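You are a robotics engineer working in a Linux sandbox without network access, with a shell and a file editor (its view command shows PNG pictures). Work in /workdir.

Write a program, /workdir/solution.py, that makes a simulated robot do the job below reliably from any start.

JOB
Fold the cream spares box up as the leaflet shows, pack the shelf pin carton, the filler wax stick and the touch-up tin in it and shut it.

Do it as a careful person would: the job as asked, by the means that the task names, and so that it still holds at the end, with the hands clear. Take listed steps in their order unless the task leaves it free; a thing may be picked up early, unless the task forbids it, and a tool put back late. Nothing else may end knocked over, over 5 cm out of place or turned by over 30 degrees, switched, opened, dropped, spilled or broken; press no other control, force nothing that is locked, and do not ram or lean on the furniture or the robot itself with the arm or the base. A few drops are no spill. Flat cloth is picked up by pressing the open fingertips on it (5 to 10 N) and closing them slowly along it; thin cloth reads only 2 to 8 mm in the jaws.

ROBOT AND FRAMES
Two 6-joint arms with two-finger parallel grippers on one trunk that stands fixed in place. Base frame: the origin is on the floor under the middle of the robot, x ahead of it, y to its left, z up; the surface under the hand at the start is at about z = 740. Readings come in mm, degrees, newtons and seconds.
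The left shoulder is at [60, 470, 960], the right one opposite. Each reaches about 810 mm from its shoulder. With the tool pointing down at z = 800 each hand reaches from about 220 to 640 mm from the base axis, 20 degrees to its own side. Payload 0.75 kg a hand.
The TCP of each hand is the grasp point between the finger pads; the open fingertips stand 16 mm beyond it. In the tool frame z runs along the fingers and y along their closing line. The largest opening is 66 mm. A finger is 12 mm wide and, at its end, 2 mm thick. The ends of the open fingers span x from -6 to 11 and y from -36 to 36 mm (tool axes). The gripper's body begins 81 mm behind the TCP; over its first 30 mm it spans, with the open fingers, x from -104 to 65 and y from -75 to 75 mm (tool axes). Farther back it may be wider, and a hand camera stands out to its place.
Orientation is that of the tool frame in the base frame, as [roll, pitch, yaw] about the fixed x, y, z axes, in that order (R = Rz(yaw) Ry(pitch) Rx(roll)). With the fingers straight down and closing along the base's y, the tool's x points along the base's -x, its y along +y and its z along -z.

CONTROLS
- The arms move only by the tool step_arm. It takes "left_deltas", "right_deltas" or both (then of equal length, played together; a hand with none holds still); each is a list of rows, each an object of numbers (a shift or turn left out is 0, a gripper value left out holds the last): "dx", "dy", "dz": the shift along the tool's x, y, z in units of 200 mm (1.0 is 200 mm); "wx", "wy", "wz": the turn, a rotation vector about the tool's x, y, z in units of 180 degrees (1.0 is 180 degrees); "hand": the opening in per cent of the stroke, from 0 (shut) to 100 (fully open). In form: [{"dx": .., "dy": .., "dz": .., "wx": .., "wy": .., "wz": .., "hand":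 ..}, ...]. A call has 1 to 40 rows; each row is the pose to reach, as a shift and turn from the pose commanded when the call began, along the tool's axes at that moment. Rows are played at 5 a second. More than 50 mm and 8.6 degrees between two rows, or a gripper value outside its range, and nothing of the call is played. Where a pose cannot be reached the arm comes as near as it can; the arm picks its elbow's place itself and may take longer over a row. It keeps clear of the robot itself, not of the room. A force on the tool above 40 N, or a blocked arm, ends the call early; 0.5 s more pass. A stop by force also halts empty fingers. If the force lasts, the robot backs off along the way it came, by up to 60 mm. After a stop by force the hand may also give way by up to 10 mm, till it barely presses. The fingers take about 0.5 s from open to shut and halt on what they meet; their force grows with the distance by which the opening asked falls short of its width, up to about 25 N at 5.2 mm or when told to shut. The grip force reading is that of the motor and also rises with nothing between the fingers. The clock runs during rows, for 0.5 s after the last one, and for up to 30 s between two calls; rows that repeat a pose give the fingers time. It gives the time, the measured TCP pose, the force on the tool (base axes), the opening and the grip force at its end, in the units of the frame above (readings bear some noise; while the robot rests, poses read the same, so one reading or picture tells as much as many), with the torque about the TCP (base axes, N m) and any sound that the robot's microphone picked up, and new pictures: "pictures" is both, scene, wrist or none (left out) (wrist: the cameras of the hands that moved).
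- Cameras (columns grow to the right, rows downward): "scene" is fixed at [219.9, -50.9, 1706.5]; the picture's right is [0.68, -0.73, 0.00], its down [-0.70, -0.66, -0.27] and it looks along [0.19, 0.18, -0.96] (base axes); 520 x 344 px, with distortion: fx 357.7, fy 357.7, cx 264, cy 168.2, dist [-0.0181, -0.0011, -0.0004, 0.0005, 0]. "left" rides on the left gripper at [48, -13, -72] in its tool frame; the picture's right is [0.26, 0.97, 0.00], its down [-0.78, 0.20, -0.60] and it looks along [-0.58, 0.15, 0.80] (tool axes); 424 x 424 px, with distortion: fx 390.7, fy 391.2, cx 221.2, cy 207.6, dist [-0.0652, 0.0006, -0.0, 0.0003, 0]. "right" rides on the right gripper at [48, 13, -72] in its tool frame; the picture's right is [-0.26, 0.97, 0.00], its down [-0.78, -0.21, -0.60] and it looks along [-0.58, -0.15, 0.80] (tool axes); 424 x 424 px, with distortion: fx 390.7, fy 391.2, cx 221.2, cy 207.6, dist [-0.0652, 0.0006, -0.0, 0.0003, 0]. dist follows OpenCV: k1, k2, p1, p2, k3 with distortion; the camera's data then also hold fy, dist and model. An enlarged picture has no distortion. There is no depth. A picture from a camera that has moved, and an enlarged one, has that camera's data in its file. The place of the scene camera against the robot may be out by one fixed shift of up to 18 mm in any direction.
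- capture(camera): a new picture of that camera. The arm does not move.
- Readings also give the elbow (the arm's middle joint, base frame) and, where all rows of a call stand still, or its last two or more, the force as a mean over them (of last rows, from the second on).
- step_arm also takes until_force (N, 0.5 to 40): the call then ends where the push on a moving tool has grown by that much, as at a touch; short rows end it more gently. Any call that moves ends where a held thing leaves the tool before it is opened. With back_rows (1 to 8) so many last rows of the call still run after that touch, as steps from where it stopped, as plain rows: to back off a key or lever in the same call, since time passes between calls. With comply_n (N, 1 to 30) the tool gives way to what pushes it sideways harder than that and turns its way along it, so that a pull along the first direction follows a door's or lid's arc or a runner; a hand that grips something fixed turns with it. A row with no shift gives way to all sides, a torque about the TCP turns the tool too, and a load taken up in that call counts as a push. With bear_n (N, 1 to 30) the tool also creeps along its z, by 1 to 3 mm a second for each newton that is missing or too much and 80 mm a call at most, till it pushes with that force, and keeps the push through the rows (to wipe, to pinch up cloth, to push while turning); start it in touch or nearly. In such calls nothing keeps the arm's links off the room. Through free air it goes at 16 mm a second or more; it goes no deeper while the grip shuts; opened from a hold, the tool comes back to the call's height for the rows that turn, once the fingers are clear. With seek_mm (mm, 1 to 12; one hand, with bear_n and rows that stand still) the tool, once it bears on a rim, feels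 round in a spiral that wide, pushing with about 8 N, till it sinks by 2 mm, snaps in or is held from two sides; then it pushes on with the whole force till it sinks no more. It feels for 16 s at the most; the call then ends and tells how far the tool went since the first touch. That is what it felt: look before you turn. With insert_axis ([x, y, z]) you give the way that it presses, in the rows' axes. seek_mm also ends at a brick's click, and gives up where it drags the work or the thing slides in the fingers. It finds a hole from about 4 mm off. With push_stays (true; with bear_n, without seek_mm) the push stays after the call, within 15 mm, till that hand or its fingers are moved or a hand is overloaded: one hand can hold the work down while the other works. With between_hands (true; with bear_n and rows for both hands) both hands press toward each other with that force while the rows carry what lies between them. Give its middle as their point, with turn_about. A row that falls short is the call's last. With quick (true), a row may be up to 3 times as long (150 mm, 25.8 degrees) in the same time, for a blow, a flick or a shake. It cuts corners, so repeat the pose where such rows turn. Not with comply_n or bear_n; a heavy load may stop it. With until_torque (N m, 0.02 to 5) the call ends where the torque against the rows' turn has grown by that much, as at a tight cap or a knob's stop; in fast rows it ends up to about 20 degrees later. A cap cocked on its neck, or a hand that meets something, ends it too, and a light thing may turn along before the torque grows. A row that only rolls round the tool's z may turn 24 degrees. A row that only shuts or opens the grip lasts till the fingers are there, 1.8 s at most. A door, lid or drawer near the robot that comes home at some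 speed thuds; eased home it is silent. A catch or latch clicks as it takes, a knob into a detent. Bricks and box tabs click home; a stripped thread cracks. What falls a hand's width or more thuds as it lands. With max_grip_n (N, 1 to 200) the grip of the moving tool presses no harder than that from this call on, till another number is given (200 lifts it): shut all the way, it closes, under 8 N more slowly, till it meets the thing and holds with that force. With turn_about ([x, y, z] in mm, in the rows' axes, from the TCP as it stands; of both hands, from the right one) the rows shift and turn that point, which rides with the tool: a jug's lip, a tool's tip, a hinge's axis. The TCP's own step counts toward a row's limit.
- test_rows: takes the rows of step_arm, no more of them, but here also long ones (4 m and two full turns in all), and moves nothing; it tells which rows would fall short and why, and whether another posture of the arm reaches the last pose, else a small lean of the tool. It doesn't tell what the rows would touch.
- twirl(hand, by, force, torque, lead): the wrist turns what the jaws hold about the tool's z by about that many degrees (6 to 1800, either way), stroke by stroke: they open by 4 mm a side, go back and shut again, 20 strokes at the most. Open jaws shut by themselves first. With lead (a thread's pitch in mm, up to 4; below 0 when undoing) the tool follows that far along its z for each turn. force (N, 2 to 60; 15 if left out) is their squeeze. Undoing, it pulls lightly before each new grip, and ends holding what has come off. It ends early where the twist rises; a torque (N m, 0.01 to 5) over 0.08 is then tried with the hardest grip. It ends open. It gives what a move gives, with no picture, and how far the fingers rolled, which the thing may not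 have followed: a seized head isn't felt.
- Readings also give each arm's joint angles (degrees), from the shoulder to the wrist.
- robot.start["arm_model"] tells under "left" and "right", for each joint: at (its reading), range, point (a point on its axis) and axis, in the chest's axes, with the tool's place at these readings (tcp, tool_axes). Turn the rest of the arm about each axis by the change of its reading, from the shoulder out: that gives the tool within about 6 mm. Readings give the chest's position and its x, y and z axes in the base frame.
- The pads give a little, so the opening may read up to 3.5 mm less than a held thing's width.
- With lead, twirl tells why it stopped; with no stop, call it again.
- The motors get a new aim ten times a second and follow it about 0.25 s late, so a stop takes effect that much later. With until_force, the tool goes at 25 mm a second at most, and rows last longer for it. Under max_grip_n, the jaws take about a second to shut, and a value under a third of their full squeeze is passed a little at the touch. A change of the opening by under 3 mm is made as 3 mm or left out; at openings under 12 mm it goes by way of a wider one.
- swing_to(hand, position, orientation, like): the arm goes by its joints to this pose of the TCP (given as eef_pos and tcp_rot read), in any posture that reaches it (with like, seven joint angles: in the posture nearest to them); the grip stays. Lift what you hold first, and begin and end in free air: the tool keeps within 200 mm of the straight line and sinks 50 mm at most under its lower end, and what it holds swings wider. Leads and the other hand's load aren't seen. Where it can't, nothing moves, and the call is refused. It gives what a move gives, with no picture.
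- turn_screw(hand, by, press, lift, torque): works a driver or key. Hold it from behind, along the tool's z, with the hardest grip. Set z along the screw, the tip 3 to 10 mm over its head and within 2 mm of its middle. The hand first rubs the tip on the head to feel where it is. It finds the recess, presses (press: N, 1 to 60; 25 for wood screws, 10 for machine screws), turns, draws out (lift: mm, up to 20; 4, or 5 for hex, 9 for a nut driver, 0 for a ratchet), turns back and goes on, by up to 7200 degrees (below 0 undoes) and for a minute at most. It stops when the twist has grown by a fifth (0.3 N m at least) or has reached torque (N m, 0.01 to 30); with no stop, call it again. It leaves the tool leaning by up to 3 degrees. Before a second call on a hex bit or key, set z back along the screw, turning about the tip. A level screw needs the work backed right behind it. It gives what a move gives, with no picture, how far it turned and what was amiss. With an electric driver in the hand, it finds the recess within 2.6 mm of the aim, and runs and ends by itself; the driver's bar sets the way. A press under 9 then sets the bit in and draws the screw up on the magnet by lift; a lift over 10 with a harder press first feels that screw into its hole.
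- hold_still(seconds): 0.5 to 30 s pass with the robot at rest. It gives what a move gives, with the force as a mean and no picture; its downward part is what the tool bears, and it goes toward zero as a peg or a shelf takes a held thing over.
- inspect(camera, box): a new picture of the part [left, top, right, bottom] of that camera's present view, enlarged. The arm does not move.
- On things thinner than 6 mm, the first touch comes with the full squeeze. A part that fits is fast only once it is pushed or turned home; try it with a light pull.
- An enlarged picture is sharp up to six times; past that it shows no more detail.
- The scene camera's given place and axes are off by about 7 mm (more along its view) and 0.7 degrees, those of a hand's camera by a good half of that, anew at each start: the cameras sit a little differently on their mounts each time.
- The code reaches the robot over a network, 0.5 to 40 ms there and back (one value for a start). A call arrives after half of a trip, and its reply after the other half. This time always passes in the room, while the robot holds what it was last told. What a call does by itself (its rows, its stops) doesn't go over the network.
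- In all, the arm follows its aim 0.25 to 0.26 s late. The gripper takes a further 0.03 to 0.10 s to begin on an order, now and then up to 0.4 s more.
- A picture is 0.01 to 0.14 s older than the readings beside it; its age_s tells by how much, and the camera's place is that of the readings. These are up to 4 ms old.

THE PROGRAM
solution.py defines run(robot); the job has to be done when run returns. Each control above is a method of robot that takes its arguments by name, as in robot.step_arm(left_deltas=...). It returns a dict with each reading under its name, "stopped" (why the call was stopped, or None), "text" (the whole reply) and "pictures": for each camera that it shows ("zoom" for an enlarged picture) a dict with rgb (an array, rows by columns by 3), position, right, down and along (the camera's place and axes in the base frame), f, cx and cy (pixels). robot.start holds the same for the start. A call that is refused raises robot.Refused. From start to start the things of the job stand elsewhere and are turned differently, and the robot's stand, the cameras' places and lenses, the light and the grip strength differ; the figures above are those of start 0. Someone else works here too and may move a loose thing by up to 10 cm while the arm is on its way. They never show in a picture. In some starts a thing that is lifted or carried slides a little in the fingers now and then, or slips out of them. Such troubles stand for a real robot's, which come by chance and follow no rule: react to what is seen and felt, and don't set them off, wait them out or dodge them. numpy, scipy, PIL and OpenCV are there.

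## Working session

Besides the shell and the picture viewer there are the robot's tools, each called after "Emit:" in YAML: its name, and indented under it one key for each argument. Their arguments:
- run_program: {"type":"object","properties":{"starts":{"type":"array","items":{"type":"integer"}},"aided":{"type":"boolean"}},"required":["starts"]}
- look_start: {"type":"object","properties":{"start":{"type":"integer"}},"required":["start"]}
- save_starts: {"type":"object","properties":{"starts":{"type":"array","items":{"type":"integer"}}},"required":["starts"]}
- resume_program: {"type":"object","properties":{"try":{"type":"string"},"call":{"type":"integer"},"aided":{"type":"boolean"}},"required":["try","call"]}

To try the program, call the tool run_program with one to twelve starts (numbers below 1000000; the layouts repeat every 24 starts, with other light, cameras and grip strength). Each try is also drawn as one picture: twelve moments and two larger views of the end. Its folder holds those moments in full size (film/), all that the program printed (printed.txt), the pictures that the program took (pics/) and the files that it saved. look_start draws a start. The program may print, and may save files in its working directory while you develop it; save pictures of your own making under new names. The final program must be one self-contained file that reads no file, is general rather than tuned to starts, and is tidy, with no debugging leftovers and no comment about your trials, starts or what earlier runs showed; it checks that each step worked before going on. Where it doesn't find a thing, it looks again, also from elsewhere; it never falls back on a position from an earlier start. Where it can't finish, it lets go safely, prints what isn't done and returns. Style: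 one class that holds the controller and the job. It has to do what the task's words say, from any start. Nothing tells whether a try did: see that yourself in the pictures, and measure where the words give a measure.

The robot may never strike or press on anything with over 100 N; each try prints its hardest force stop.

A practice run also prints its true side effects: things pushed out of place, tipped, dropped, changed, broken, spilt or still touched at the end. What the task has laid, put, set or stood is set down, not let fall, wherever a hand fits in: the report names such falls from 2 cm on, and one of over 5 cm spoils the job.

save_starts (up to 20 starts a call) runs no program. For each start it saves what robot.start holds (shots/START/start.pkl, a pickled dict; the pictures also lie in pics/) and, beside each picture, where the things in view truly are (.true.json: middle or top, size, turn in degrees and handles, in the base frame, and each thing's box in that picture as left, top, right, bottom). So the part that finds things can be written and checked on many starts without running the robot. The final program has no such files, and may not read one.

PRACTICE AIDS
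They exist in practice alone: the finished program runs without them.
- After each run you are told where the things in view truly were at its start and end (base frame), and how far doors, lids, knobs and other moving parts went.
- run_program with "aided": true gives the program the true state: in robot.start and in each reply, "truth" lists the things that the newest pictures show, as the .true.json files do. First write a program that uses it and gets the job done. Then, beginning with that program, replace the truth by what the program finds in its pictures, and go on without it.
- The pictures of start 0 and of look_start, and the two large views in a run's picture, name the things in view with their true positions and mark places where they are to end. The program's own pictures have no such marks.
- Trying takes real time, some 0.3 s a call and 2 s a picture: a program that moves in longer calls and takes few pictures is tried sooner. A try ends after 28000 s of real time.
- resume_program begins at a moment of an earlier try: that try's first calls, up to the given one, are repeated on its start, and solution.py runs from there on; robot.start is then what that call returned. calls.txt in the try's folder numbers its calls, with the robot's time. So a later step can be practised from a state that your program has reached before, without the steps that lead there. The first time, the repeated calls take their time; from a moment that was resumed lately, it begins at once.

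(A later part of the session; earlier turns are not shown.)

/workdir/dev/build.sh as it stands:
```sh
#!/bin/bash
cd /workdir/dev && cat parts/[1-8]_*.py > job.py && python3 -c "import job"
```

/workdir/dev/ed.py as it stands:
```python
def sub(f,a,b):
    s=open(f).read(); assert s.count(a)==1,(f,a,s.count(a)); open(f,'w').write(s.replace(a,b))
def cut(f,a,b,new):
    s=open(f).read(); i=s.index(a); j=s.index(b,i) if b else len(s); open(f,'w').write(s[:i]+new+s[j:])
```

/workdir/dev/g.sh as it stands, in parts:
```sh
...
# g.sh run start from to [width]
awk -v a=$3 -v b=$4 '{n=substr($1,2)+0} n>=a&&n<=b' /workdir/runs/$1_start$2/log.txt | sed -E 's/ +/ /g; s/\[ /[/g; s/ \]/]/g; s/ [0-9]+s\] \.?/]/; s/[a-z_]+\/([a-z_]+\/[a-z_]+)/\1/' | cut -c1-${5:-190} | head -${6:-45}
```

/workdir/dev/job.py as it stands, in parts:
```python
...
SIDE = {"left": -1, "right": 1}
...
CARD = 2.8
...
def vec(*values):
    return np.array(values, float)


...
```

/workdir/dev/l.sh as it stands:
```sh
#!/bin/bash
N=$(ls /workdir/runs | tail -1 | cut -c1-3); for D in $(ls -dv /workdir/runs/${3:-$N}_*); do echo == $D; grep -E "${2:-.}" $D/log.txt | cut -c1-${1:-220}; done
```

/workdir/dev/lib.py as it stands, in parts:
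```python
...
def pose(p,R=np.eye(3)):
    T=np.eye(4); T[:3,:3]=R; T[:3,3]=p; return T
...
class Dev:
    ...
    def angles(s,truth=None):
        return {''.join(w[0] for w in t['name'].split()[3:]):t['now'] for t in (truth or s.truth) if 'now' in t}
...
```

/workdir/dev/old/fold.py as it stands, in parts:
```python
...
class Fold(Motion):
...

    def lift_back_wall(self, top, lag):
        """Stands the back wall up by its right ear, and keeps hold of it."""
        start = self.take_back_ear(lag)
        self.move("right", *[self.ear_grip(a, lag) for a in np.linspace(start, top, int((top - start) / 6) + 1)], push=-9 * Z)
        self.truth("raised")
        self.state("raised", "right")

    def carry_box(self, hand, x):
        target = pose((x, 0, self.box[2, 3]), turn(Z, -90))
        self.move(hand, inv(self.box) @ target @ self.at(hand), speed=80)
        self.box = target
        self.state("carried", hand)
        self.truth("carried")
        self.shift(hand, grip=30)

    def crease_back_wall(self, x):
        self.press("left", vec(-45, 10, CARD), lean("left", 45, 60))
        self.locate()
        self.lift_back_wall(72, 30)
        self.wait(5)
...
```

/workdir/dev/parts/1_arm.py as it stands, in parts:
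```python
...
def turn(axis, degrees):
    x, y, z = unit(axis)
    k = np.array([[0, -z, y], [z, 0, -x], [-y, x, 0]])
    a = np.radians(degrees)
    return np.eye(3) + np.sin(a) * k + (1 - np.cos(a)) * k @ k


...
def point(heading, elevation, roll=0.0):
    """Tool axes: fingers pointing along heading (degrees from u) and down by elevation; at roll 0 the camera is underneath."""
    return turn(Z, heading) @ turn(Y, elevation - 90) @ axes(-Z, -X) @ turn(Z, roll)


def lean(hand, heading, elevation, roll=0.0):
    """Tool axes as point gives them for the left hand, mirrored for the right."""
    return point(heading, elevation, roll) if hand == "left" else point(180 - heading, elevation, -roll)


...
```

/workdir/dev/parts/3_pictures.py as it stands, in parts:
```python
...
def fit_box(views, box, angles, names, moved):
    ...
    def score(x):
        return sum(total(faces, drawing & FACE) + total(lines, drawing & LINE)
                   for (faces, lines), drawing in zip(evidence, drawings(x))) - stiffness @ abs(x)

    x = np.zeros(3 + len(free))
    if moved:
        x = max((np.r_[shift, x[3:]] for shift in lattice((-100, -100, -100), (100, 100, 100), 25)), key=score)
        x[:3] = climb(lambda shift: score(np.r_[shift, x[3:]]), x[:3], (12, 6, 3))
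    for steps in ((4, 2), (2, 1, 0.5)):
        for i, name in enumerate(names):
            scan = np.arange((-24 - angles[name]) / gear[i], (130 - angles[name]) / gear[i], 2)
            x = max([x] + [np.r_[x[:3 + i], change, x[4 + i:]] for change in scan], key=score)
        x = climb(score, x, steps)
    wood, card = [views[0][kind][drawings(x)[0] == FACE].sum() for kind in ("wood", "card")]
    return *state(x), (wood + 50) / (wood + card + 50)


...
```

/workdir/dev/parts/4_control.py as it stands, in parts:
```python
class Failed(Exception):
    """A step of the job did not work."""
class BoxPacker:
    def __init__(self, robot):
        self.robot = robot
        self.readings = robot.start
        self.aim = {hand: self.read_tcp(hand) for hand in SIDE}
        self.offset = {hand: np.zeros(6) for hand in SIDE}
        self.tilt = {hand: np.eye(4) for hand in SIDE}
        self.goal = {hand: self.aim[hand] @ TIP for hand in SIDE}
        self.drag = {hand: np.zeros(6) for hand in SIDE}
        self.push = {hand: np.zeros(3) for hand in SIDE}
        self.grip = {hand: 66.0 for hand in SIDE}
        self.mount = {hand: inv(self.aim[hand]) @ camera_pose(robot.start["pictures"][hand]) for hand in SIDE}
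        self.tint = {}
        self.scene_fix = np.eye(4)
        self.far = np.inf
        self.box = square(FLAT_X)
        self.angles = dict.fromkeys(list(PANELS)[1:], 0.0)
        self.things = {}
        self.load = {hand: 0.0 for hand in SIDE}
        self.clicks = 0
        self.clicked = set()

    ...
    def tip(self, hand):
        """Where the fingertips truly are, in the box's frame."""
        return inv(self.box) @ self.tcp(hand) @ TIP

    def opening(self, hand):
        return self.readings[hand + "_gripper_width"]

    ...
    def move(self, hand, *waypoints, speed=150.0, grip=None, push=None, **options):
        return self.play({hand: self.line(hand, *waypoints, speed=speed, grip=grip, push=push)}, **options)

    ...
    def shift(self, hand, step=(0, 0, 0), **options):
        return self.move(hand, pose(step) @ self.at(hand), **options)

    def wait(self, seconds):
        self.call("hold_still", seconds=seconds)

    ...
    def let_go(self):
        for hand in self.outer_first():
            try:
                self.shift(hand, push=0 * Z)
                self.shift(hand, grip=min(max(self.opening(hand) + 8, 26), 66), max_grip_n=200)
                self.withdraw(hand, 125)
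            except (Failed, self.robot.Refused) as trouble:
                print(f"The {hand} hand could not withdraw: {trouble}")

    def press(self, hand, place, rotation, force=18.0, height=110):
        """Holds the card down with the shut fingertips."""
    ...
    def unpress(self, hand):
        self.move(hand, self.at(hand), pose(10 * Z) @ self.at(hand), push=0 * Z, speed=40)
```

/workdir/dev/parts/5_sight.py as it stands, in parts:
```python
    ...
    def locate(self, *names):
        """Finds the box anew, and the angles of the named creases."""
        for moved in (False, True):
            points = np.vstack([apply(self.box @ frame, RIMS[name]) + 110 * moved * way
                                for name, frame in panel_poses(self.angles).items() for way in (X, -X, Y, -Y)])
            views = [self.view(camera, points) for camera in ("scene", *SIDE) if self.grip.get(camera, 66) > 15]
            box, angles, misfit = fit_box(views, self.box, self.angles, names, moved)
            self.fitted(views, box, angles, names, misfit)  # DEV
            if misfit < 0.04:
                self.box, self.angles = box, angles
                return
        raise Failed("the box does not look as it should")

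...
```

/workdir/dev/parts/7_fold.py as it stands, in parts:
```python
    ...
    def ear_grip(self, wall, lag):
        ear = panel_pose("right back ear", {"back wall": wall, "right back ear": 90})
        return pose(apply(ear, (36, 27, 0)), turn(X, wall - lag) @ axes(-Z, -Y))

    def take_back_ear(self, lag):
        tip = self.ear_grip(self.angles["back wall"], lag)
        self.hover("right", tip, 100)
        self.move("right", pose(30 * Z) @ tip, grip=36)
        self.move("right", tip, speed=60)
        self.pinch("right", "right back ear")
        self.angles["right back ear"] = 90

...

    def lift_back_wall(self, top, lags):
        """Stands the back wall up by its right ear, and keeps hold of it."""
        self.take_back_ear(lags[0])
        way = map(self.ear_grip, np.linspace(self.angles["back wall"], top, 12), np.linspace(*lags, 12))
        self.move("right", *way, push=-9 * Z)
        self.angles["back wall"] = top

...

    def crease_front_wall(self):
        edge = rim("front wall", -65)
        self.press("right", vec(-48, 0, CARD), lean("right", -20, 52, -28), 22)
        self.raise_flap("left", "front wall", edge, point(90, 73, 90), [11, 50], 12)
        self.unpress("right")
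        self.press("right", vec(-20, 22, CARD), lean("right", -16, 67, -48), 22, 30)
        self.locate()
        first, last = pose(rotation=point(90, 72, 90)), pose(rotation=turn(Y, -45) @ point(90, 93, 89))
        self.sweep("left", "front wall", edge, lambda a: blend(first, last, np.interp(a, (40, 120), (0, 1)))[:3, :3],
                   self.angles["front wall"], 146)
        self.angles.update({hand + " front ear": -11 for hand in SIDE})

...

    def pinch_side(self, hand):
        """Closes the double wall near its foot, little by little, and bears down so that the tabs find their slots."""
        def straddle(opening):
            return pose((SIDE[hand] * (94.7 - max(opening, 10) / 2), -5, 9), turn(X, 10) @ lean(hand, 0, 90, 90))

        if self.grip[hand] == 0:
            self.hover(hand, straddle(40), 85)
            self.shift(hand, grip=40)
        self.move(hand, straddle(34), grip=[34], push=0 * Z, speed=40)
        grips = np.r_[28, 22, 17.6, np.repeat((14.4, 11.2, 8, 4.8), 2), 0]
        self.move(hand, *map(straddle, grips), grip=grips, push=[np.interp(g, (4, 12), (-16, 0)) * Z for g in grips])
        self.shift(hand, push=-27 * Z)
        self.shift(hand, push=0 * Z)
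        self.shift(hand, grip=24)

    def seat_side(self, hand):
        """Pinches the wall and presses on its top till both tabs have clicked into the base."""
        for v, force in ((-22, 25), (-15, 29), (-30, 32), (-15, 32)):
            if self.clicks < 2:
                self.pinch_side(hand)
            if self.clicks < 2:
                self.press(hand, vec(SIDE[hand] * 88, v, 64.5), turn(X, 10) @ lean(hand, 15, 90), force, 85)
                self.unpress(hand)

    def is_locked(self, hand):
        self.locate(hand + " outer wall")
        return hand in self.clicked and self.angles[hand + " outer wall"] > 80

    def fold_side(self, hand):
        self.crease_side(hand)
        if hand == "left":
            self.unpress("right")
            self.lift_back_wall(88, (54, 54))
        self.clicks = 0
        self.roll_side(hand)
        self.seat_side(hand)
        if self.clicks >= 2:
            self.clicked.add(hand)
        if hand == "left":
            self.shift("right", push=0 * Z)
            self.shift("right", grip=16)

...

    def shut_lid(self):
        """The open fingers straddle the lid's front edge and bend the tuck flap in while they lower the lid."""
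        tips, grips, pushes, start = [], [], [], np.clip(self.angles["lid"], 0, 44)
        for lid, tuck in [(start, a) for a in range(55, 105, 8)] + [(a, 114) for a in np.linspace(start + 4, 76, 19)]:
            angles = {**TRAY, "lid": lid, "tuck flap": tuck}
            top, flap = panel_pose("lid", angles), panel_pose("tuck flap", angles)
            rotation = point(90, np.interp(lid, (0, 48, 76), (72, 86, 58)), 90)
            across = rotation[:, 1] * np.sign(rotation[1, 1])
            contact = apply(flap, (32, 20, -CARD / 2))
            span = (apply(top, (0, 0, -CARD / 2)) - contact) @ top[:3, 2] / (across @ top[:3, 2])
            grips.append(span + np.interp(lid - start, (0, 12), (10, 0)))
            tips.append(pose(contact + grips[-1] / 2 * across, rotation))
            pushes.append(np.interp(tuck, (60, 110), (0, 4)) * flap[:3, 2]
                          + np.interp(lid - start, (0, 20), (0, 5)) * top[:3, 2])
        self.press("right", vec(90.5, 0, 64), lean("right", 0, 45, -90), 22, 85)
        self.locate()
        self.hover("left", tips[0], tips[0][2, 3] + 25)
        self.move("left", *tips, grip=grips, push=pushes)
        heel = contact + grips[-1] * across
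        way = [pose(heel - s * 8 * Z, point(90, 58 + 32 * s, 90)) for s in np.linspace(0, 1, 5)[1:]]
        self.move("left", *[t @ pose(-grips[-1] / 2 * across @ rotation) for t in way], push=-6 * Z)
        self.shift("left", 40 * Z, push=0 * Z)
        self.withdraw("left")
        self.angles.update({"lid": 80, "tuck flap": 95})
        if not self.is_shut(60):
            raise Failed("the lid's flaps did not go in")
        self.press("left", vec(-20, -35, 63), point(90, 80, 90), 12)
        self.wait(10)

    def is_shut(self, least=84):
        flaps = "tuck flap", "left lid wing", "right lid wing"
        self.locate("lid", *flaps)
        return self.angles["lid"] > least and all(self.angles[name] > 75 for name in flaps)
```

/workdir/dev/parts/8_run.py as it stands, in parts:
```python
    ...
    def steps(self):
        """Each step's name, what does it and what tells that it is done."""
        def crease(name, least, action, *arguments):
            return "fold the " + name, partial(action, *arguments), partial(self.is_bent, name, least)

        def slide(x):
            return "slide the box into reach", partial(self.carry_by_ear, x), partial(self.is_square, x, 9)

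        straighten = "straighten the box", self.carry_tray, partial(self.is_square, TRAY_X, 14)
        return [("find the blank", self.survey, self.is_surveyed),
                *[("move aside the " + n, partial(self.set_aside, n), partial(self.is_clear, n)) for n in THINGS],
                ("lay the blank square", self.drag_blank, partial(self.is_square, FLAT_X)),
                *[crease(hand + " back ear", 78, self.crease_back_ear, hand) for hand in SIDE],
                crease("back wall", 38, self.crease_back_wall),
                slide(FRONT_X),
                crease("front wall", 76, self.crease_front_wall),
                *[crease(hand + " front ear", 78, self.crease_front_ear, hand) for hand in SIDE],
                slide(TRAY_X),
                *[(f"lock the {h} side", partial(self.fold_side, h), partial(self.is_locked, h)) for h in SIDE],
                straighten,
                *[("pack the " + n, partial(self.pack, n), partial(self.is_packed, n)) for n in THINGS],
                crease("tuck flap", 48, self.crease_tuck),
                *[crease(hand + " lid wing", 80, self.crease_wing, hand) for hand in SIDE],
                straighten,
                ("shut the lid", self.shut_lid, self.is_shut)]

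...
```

Emit:
resume_program:
  try: "054_start1"
  call: 553
  aided: true

```text
start 1: the program ran to its end; ended at 1032 s after 127 calls; force stops 0; side effects: none; picture: runs/056_start1/film.png
truly, at the start (base frame, mm): cream spares box middle [375.0, 33.0, 741.0], turned -123.0 degrees; shelf pin carton middle [594.0, 129.0, 749.0], turned 63.0 degrees; cream spares box inside top [379.0, 31.0, 743.0], turned -123.0 degrees; filler wax stick middle [305.0, 233.0, 748.0], turned 97.0 degrees; touch-up tin middle [497.0, -361.0, 750.0], turned 95.0 degrees; cream spares box right outer wall middle [307.0, -71.0, 741.0], turned to -0.0 degrees (shut 90.0, open 0.0); cream spares box right wall top middle [289.0, -99.0, 741.0], turned to 0.0 degrees (shut 90.0, open 0.0); cream spares box right inner wall middle [271.0, -127.0, 741.0], turned to 0.0 degrees (shut 90.0, open 0.0); cream spares box right back ear middle [383.0, -108.0, 741.0], turned to 0.0 degrees (shut 90.0, open 0.0); cream spares box left front ear middle [368.0, 174.0, 741.0], turned to -0.0 degrees (shut 90.0, open 0.0); cream spares box front wall middle [305.0, 79.0, 741.0], turned to 0.0 degrees (shut 90.0, open 0.0); cream spares box back wall middle [446.0, -13.0, 741.0], turned to -0.0 degrees (shut 90.0, open 0.0); cream spares box left outer wall middle [443.0, 137.0, 741.0], turned to -0.0 degrees (shut 90.0, open 0.0); cream spares box left wall top middle [462.0, 165.0, 741.0], turned to 0.0 degrees (shut 90.0, open 0.0); cream spares box right lid wing middle [459.0, -146.0, 741.0], turned to 0.0 degrees (shut 90.0, open 0.0); cream spares box left inner wall middle [480.0, 193.0, 741.0], turned to 0.0 degrees (shut 90.0, open 0.0)
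truly, at the end (base frame, mm): cream spares box middle [350.0, 1.0, 741.0], turned -92.0 degrees; shelf pin carton middle [405.0, 344.0, 749.0], turned -110.0 degrees; cream spares box inside top [354.0, 1.0, 743.0], turned -92.0 degrees; filler wax stick middle [488.0, 420.0, 748.0], turned -97.0 degrees; touch-up tin middle [497.0, -361.0, 750.0], turned 95.0 degrees; cream spares box right lid wing middle [401.0, -105.0, 855.0], turned to 0.0 degrees (shut 90.0, open 0.0); cream spares box left lid wing middle [410.0, 103.0, 855.0], turned to 0.0 degrees (shut 90.0, open 0.0); cream spares box left wall top middle [354.0, 91.0, 803.0], turned to 79.7 degrees (shut 90.0, open 0.0); cream spares box right wall top middle [346.0, -89.0, 803.0], turned to 80.7 degrees (shut 90.0, open 0.0); cream spares box left outer wall middle [354.0, 95.0, 772.0], turned to 89.6 degrees (shut 90.0, open 0.0); cream spares box right outer wall middle [346.0, -92.0, 772.0], turned to 89.6 degrees (shut 90.0, open 0.0); cream spares box left inner wall middle [354.0, 88.0, 774.0], turned to 99.6 degrees (shut 90.0, open 0.0); cream spares box left front ear middle [323.0, 93.0, 771.0], turned to 89.5 degrees (shut 90.0, open 0.0); cream spares box left back ear middle [385.0, 90.0, 771.0], turned to 89.5 degrees (shut 90.0, open 0.0); cream spares box right back ear middle [377.0, -90.0, 771.0], turned to 89.8 degrees (shut 90.0, open 0.0); cream spares box right inner wall middle [347.0, -85.0, 774.0], turned to 98.5 degrees (shut 90.0, open 0.0)
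truly, parts that move: cream spares box right outer wall turns from 90 (shut) to 0 (open) degrees: -0 at the start, -0 to 90.6 on the way, 89.6 at the end; cream spares box right wall top turns from 90 (shut) to 0 (open) degrees: 0 at the start, 0 to 98.6 on the way, 80.7 at the end; cream spares box right inner wall turns from 90 (shut) to 0 (open) degrees: 0 at the start, 0 to 108.4 on the way, 98.5 at the end; cream spares box right back ear turns from 90 (shut) to 0 (open) degrees: 0 at the start, -0.1 to 172 on the way, 89.8 at the end; cream spares box left front ear turns from 90 (shut) to 0 (open) degrees: -0 at the start, -27.7 to 167.5 on the way, 89.5 at the end; cream spares box front wall turns from 90 (shut) to 0 (open) degrees: 0 at the start, 0 to 146.3 on the way, 89.1 at the end; cream spares box back wall turns from 90 (shut) to 0 (open) degrees: -0 at the start, -0 to 89.3 on the way, 89.3 at the end; cream spares box left outer wall turns from 90 (shut) to 0 (open) degrees: -0 at the start, -0.1 to 91.4 on the way, 89.6 at the end
The box is folded, packed and shut.
```

```bash
cd /workdir/dev; ./l.sh 150 'TAB|\] !|DONE|resumed' | head -40
```

```text
== /workdir/runs/056_start1
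[553 790s] resumed /workdir/runs/054_start1/ck_553_s13_790.0_364.pkl 790.0_364
[598 886s] TAB closed 86.92/2.15 O 89.9 lean -3.22 z 10.06 F -3.1 w 8.6 21.2 clicks 0
[599 888s] TAB push 86.91/2.14 O 89.9 lean -3.32 z 10.08 F 9.0 w 8.6 20.6 clicks 0
[600 888s] TAB -1.5 86.92/1.84 O 89.9 lean -1.55 z 9.88 F 18.8 w 8.4 21.0 clicks 0
[601 889s] TAB 0 86.96/1.56 O 90.0 lean 0.27 z 9.58 F 18.7 w 8.4 20.7 clicks 0
[602 890s] TAB 1.5 86.81/1.38 O 90.3 lean 1.48 z 9.56 F 18.8 w 8.4 20.5 clicks 0
[603 890s] TAB 3 86.87/1.17 O 90.3 lean 3.11 z 9.42 F 19.7 w 8.6 20.3 clicks 0
[604 891s] ! text: fold_side/seat_side ['heard: click, click']
[604 891s] TAB 4.5 86.95/1.00 O 90.4 lean 4.4 z 9.21 F 18.7 w 8.9 21.2 clicks 2
[605 893s] TAB unpush 86.84/0.98 O 90.4 lean 4.8 z 9.19 F 6.5 w 8.9 22.4 clicks 2
[606 894s] TAB swung 86.84/0.98 O 90.4 lean 4.8 z 9.19 F 2.3 w 8.9 21.8 clicks 2
[607 895s] TAB open 85.64/1.11 O 89.6 lean 4.62 z 9.19 F -0.5 w 24.0 0.0 clicks 2
[621 919s] DONE 14 lock the left side x 1 LFE=90 BW=86 LO=90 LT=80 LI=100 LBE=90 box [356.4  -0. ] -92.6
[659 1001s] TAB closed 86.86/1.98 O 89.9 lean -2.93 z 10.04 F -3.9 w 8.6 29.1 clicks 0
[660 1003s] TAB push 86.86/1.97 O 89.9 lean -3.17 z 10.17 F 6.8 w 8.4 28.3 clicks 0
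[661 1004s] TAB -1.5 86.87/1.67 O 89.8 lean -1.18 z 9.96 F 17.9 w 8.4 28.2 clicks 0
[662 1004s] TAB 0 86.93/1.46 O 90.0 lean 0.22 z 9.89 F 20.6 w 8.2 28.1 clicks 0
[663 1005s] TAB 1.5 87.00/1.26 O 90.3 lean 1.64 z 9.66 F 18.7 w 8.4 28.0 clicks 0
[664 1006s] TAB 3 86.96/1.04 O 90.3 lean 3.06 z 9.48 F 19.6 w 8.4 28.2 clicks 0
[665 1007s] ! text: fold_side/seat_side ['heard: click, click']
[665 1007s] TAB 4.5 86.94/0.93 O 90.4 lean 4.85 z 9.3 F 19.7 w 8.6 29.0 clicks 2
[666 1008s] TAB unpush 86.93/0.88 O 90.4 lean 5.04 z 9.2 F 6.7 w 8.6 29.5 clicks 2
[667 1009s] TAB swung 86.93/0.88 O 90.4 lean 4.96 z 9.17 F 2.6 w 8.6 29.4 clicks 2
[668 1010s] TAB open 85.72/0.97 O 89.6 lean 4.5 z 8.9 F -0.2 w 23.8 0.1 clicks 2
[680 1032s] DONE 15 lock the right side x 1 RO=90 RT=81 RI=98 BW=89 RFE=90 box [356.    0.5] -92.2
```

```bash
cd /workdir/dev; for s in 0 1 2 8 12 13 19 22; do echo -n "$s: "; grep -E 'DONE' ../runs/054_start$s/log.txt | sed -E 's/.*DONE ([0-9]+) .* x ([0-9]+)/\1x\2/; s/ box.*//' | grep -E '^([5-9]|1[0-3])x' | tr '\n' '|'; echo; done | cut -c1-260; grep -E 'back_wall|carry_by_ear|take_back' ../runs/054_start1/log.txt | sed -E 's/ +/ /g; s/\[ /[/g; s/ \]/]/g; s/ [0-9]+s\] \.?/]/; s/[a-z_]+\/([a-z_]+\/[a-z_]+)/\1/' | grep -v hover | cut -c1-160 | head -24
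```

```text
0: 5x2|6x1 LBE=103|7x1 RBE=103|8x2 RBE=90 BW=40|9x1|10x1 RFE=-12 FW=86 LFE=-12|11x1 LFE=101|12x1 RFE=99|13x1|
1: 5x3|6x1 LBE=103|7x1 RBE=103|8x2 RBE=89 BW=38|9x1|10x1 LFE=-13 FW=86 RFE=-13|11x1 LFE=100|12x1 RFE=98|13x1|
2: 5x2|6x1 LBE=103|7x1 RBE=103|8x1 RBE=89 BW=37|9x1|10x1 LFE=-13 RFE=-13 FW=87|11x1 LFE=103 FW=84|12x1 RFE=97 FW=87|13x1|
8: 5x3|6x1 LBE=103|7x1 RBE=103|8x2 RBE=90 BW=38|9x1|10x1 RFE=-10 FW=85 LFE=-10|11x1 LFE=101|12x1 RFE=98|13x1|
12: 5x2|6x1 LBE=103|7x1 RBE=103|8x2 RBE=90 BW=38|9x1|10x1 LFE=-11 RFE=-11 FW=86|11x1 LFE=100|12x1 RFE=99|13x1|
13: 5x1|6x1 LBE=103|7x1 RBE=103|8x1 RBE=90 BW=37|9x1|10x1 LFE=-15 FW=87 RFE=-15|11x1 LFE=103 FW=83|12x1 FW=88 RFE=98|13x1|
19: 5x2|6x1 LBE=103|7x1 RBE=103|8x1 RBE=90 BW=37|9x1|10x1 LFE=-13 RFE=-13 FW=87|11x1 LFE=102|12x1 RFE=97|13x1|
22: 5x2|6x1 LBE=103|7x1 RBE=103|8x5 RBE=90 BW=38|9x1|10x1 LFE=-12 RFE=-12 FW=86|11x1 LFE=100|12x1 RFE=98|13x1 RBE=88|
[322] crease_back_wall/press l [-45.2 11. 15.9] e [-0.2 1. 0.5] F [-1 0 2] w 0.0
[323] crease_back_wall/press l [-44.7 11.1 5.8] e [0.3 1.1 0.4] F [-6 -3 12] w 0.0 BOXMOVE [1.8 1.] -0.0 tilt 0
[324] crease_back_wall/press l [-44.3 11.7 5.8] e [0.7 1.7 0.4] F [-5 -2 20] w 0.0
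[327]V crease_back_wall/locate mis=0.002 [0.9 0.4 0.]
[330] lift_back_wall/take_back_ear r [89.8 79.3 66.8] e [-0.1 -1.7 -0.6] F [1 -2 3] w 36.0
[331] lift_back_wall/take_back_ear r [89.3 79.5 37.2] e [-0.6 -1.5 -0.2] F [-1 1 3] w 36.0
[332] take_back_ear/pinch r [89.3 79.7 36.] e [-0.6 -1.3 -1.4] F [-2 4 4] w 1.9 RBE=90
[333] crease_back_wall/lift_back_wall r [89.5 25.1 36.2] e [-0.4 3.5 3.6] F [0 1 16] w 1.9 BW=74 BOXMOVE [0.4 -0.8] -0.95 tilt 0
[335] crease_back_wall r [91. 49.3 45.2] e [1.1 4. -0.3] F [5 -3 1] w 1.9 BW=39
[336] crease_back_wall r [91.1 47.9 44.8] e [1.2 2.6 -0.8] F [5 -4 1] w 29.8 BW=37
[350] crease_back_wall/press l [-44.8 8.3 15.1] e [0.2 -1.7 -0.3] F [-1 -1 3] w 0.0
[351] crease_back_wall/press l [-43.5 9.2 5.9] e [1.5 -0.8 0.6] F [-5 -4 13] w 0.0 BOXMOVE [1.4 1.6] 0.11 tilt 0
[352] crease_back_wall/press l [-43.4 9.7 5.8] e [1.6 -0.3 0.5] F [-5 -4 22] w 0.0
[355]V crease_back_wall/locate mis=0.002 [1. 0.4 -0.1]
[358] lift_back_wall/take_back_ear r [89.3 52.4 76.7] e [-0.6 -0.8 0.3] F [0 1 3] w 35.8
[359] lift_back_wall/take_back_ear r [88.5 52.2 46.4] e [-1.4 -1. -0.] F [0 1 2] w 35.8
[360] take_back_ear/pinch r [88.6 52.4 46.2] e [-1.3 -0.8 -0.2] F [-1 0 4] w 1.9
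[361] crease_back_wall/lift_back_wall r [88.2 25.5 36.7] e [-1.7 4. 4.1] F [0 0 16] w 1.9 BW=73
[363] crease_back_wall r [90.1 49.3 46.5] e [0.2 4. 1.] F [5 -2 1] w 1.9 RBE=89 BW=40
[364] crease_back_wall r [92.2 47.8 44.7] e [2.3 2.5 -0.9] F [6 -4 2] w 29.8 BW=38
[384] carry_by_ear/take_back_ear r [88.6 53. 77.] e [-1.3 0.2 0.7] F [-1 1 3] w 35.8
[385] carry_by_ear/take_back_ear r [88.7 52.1 46.6] e [-1.2 -0.8 0.2] F [-1 -1 2] w 35.8
[386] take_back_ear/pinch r [88.9 52.4 46.4] e [-1. -0.4 0.] F [0 1 3] w 1.9 RBE=91
[387] carry_by_ear/carry_box r [82.5 162.8 46.4] e [0.5 -0.9 -0.] F [7 -7 1] w 1.9 BOXMOVE [-6.3 107.9] 1.15 tilt 0
```

```bash
cd /workdir/dev && grep -h END ../runs/054_*/log.txt | cut -c1-100; python3 - <<'E'
from ed import *
f='parts/7_fold.py'
cut(f,'    def lift_back_wall(','    def crease_front_wall(','''    def lift_back_wall(self, top, lag):
        """Stands the back wall up by its right ear, and keeps hold of it."""
        self.take_back_ear(lag)
        self.move("right", *[self.ear_grip(a, lag) for a in np.linspace(self.angles["back wall"], top, 12)], push=-9 * Z)
        self.angles["back wall"] = top

    def crease_back_wall(self):
        """The wrist cannot turn the whole way with one grip, so it takes two."""
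        self.press("left", vec(-45, 10, CARD), lean("left", 45, 60))
        for top in (72, 87):
            self.locate("back wall")
            self.lift_back_wall(top, top - 41)
            self.wait(8)
            self.move("right", *[self.ear_grip(a, top - 41) for a in top * np.linspace(0.9, 0.55, 5)], push=0 * Z)
            self.shift("right", grip=30)
            self.shift("right", 45 * Z)
            self.angles["back wall"] = 0.52 * top

''')
sub(f,'self.lift_back_wall(88, (54, 54))','self.lift_back_wall(88, 54)')
cut(f,'    def pinch_side(','    def is_locked(','''    def pinch_side(self, hand):
        """Pinches the double wall near its foot and rocks the fingers, which draws the tabs down into their slots."""
        def straddle(opening, rock=-4.0):
            return pose((SIDE[hand] * (94.7 - max(opening, 10) / 2), -5, 9), turn(X, 10) @ lean(hand, 0, 90 + rock, 90))

        self.move(hand, straddle(34), grip=[34], push=0 * Z, speed=40)
        for _ in range(3):
            self.move(hand, straddle(24), straddle(14), straddle(0), grip=[24, 14, 0])
            if not 6.5 < self.opening(hand) < 11:
                raise Failed(f"the {hand} wall did not close round its ears")
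            self.shift(hand, push=-14 * Z)
            self.move(hand, *[straddle(0, rock) for rock in np.linspace(-2.5, 5, 6)])
            self.shift(hand, push=0 * Z)
            self.shift(hand, grip=24)
            if self.clicks >= 2:
                return

    def seat_side(self, hand):
        """Presses on the wall's top, at other places too unless both tabs have clicked into the base."""
        for v in (-22, -10, -32):
            self.press(hand, vec(SIDE[hand] * 88, v, 64.5), turn(X, 10) @ lean(hand, 15, 90), 22, 85)
            self.unpress(hand)
            if self.clicks >= 2:
                self.clicked.add(hand)
                return

''')
sub(f,'''        self.seat_side(hand)
        if self.clicks >= 2:
            self.clicked.add(hand)
''','''        self.pinch_side(hand)
        self.seat_side(hand)
''')
sub(f,'''    def shut_lid(self):
        """The open''','''    def lower_lid(self):
        """The open''')
cut(f,'''        self.angles.update({"lid": 80, "tuck flap": 95})''','','''        self.angles.update({"lid": 80, "tuck flap": 95})

    def is_tucked_in(self, least=60):
        flaps = "tuck flap", "left lid wing", "right lid wing"
        self.locate("lid", *flaps)
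        return self.angles["lid"] > least and self.angles[flaps[0]] > 75 and all(self.angles[name] > 45 for name in flaps)

    def press_lid(self):
        self.press("left", vec(-20, -35, 63), point(90, 80, 90), 12)
        self.wait(10)
        if self.tip("left")[2, 3] > 69:
            raise Failed("the lid did not go down")
        self.pressed.add("lid")

    def is_shut(self):
        return self.is_tucked_in(84) and "lid" in self.pressed

''')
s=open(f).read().replace('self.clicked','self.pressed'); open(f,'w').write(s)
f='parts/4_control.py'
sub(f,'self.clicked','self.pressed')
sub(f,'''                self.shift(hand, grip=min(max(self.opening(hand) + 8, 26), 66), max_grip_n=200)
''','''                if self.opening(hand) > 0.5:
                    self.shift(hand, grip=min(max(self.opening(hand) + 8, 18), 66), max_grip_n=200)
''')
f='parts/8_run.py'
sub(f,'crease("back wall", 38,','crease("back wall", 40,')
sub(f,'''                ("shut the lid", self.shut_lid, self.is_shut)]''','''                ("tuck the lid in", self.lower_lid, self.is_tucked_in),
                ("press the lid shut", self.press_lid, self.is_shut)]''')
sub('parts/5_sight.py','misfit < 0.04','misfit < 0.06')
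sub('parts/3_pictures.py','for steps in ((4, 2), (2, 1, 0.5))','for steps in ((8, 4, 2), (2, 1, 0.5))')
E
./build.sh; cat dry.py | cut -c1-220; grep -n "z\|press" ../runs/054_start0/log.txt | grep -E 'shut_lid/press' | tail -2 | cut -c1-170
```

```text
[885 1376s] END step 24 real time 2298.0 cpu 142.56
[731 1102s] END step 13 real time 1794.78 cpu 116.75
[986 1495s] END step 24 real time 2420.79 cpu 144.59
[639 975s] END step 13 real time 1577.37 cpu 108.17
[703 986s] END step 13 real time 1478.59 cpu 116.3
[1057 1555s] END step 23 real time 2709.34 cpu 221.22
[821 1262s] END step 15 real time 2064.19 cpu 114.33
[944 1448s] END step 24 real time 2388.96 cpu 144.31
"""Dry run without the simulator: clearance and reach along every move."""
import os,sys,json,glob,traceback
from clear import *
from harness import where
class R:
    class Refused(Exception): pass
class Dry(BoxPacker):
    def __init__(s,n,limit):
        import pickle; r=R(); r.start=pickle.load(open(f'/workdir/shots/{n}/start.pkl','rb')); super().__init__(r); s.limit=limit
        t={x['name']:x for x in json.load(open(f'/workdir/shots/{n}/pics/000_scene.true.json'))['things']}
        f=lambda x:pose((*x['centre'][:2],740),turn(Z,x['yaw'])); s.box=f(t['cream spares box']); s.things={k:f(t[k]) for k in THINGS}; s.far=apply(s.box,BLANK_EDGES[:,0])[:,0].max()+40; s.out={}; s.on=False; s.held=0
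    def check(s,goal,grip):
        if not s.on: return
        for k,v in clearances({h:inv(s.box)@goal[h] for h in SIDE},{h:int(grip[h]/6)*6 for h in SIDE},s.angles,s.box,s.limit).items():
            d=s.out.setdefault(where(),{}); d[k]=min(v,d.get(k,99))
    def swing(s,h,tip):
        a,b=solve(h,s.goal[h]@inv(TIP)),solve(h,tip@inv(TIP))
        for k in np.linspace(0,1,9): s.check({**s.goal,h:forward(h,a+k*(b-a))@TIP},s.grip)
        s.goal[h]=tip
    def play(s,paths,**k):
        N=max(map(len,paths.values()))
        for i in sorted({*range(1,N,2),N-1}):
            for h,p in paths.items(): s.goal[h],s.push[h],s.grip[h]=p[min(i,len(p)-1)]
            s.check(s.goal,s.grip)
    def tcp(s,h): return s.goal[h]@inv(TIP)
    def opening(s,h): return s.held
    def wait(s,t): pass
    def survey(s):
        for h in SIDE: s.park(h)
        s.on=True; s.tint['scene']=1
    def locate(s,*n): pass
    def find_thing(s,n): s.held=THINGS[n][0][1]
    def has_stayed(s,n,h): s.held=THINGS[n][0][1]; return True
    def free_spots(s,p): return p
    def pinch(s,h,n): s.shift(h,grip=0)
    def is_packed(s,n): return norm(s.thing(n)[:2,3])<80
    def is_shut(s,a=84): return s.angles['lid']>70
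    def carry(s,n,h,a,o,e): s.plans=getattr(s,'plans',[])+[f"{n.split()[-1]}>{(s.box@e)[:2,3].round().astype(int).tolist() if abs(e[0,3])>99 else h[0]}"]; super().carry(n,h,a,o,e)
    def pry(s,h,n,*a): super().pry(h,n,*a); s.angles[n]=20
    def sweep(s,h,n,*a):
        super().sweep(h,n,*a); s.angles.update({h+' outer wall':50} if 'inner' in n else {n:88,'left front ear':-19,'right front ear':-19} if n=='front wall' else {n:100 if 'front' in n else 90})
    def crease_back_wall(s): super().crease_back_wall(); s.angles['back wall']=int(os.environ.get('BW',44))
    def roll_side(s,h): s.angles.update(side_angles(h,90,180)); super().roll_side(h)
    def seat_side(s,h): super().seat_side(h); s.clicks+=2
    def crease_tuck(s): super().crease_tuck(); s.angles['tuck flap']=64
    def crease_wing(s,h): s.angles[h+' lid wing']=90; super().crease_wing(h)
    def is_bent(s,n,a):
        if n=='lid' and a<70: s.angles.update({'lid':90,'tuck flap':90})
        return s.angles[n]>a
    def steps(s): return super().steps()
if __name__=='__main__':
    only=sys.argv[2] if len(sys.argv)>2 else ''
    for n in eval(sys.argv[1]):
        d=Dry(n,int(sys.argv[3]) if len(sys.argv)>3 else 5)
        if only:
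            c=d.check; d.check=lambda *a:c(*a) if re.search(only,where(9)) else None
        import io,contextlib; o=io.StringIO()
        with contextlib.redirect_stdout(o): d.work()
        print(n,*getattr(d,"plans",[]),o.getvalue().replace('The box is folded, packed and shut.','').strip()[:150])
        for k,v in d.out.items(): print('  ',k,' '.join(f'{a}={b}' for a,b in v.items()))
512:[871 1343s]  . shut_lid/press l [-19.6 -39.2  59.4] e [ 0.4 -4.2 -3.9] F [ 2  0 10] w 0.0 LID=92 TUCK=88
513:[872 1344s]  . shut_lid/press l [-19.7 -39.3  59.3] e [ 0.3 -4.3 -4. ] F [-1 -1 12] w 0.0
```

```bash
cd /workdir && ls && ls dev dev/parts && wc -l dev/parts/* dev/job.py && cat solution.py | head -40
```

```text
dev
pics
runs
shots
solution.py
start0
tmp
dev:
__pycache__
build.sh
cl.py
clear.py
data.py
dry.py
ed.py
g.sh
harness.py
job.py
l.sh
lib.py
mont.py
mv.py
old
opt.py
parts
show.py
starts.py
t_cal.py
t_cal2.py
t_fit.py
t_m.py
t_smoke.py
t_survey.py
t_things.py
t_things2.py
tabs.py
v1.py
v2.py
v3.py
v4.py

dev/parts:
1_arm.py
2_box.py
3_pictures.py
4_control.py
5_sight.py
6_things.py
7_fold.py
8_run.py
   196 dev/parts/1_arm.py
   156 dev/parts/2_box.py
   263 dev/parts/3_pictures.py
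   228 dev/parts/4_control.py
   175 dev/parts/5_sight.py
   127 dev/parts/6_things.py
   341 dev/parts/7_fold.py
    56 dev/parts/8_run.py
  1542 dev/job.py
  3084 total
import sys; sys.path.insert(0,'/workdir/dev')
from harness import *
class H(Harness):
    stop_after=15; tries=1
    def tab(s,hand,t):
        p=apply(panel_pose(hand+' inner wall',s.known),(62.55,0,0)); s.log('TAB',t,f"{abs(p[0]):.2f}/{p[2]:.2f}",'O',s.known[hand+' outer wall'],'lean',np.degrees(s.tip(hand)[0,2])*SIDE[hand],'z',s.tip(hand)[2,3],'F',s.readings[hand+'_force'][2],'w',s.opening(hand),s.readings[hand+'_finger_force'],'clicks',s.clicks)
    def pinch_side(s,hand):
        def st(opening,tilt=0,w=9): return pose((SIDE[hand]*(94.7-max(opening,10)/2),-5,w),turn(X,10)@lean(hand,0,90+tilt,90))
        s.move(hand,st(34,-3),grip=[34],push=0*Z,speed=40)
        grips=np.r_[24,14,0]
        s.move(hand,*[st(g,-3) for g in grips],grip=grips); s.tab(hand,'closed')
        s.shift(hand,push=-14*Z); s.tab(hand,'push')
        for t in (-1.5,0,1.5,3,4.5): s.move(hand,st(0,t)); s.tab(hand,t)
        s.shift(hand,push=0*Z); s.tab(hand,'unpush')
        s.take_aim(hand,s.goal[hand]); s.tab(hand,'swung')
        s.shift(hand,grip=24); s.tab(hand,'open')
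def run(robot):
    H(robot).main()
```

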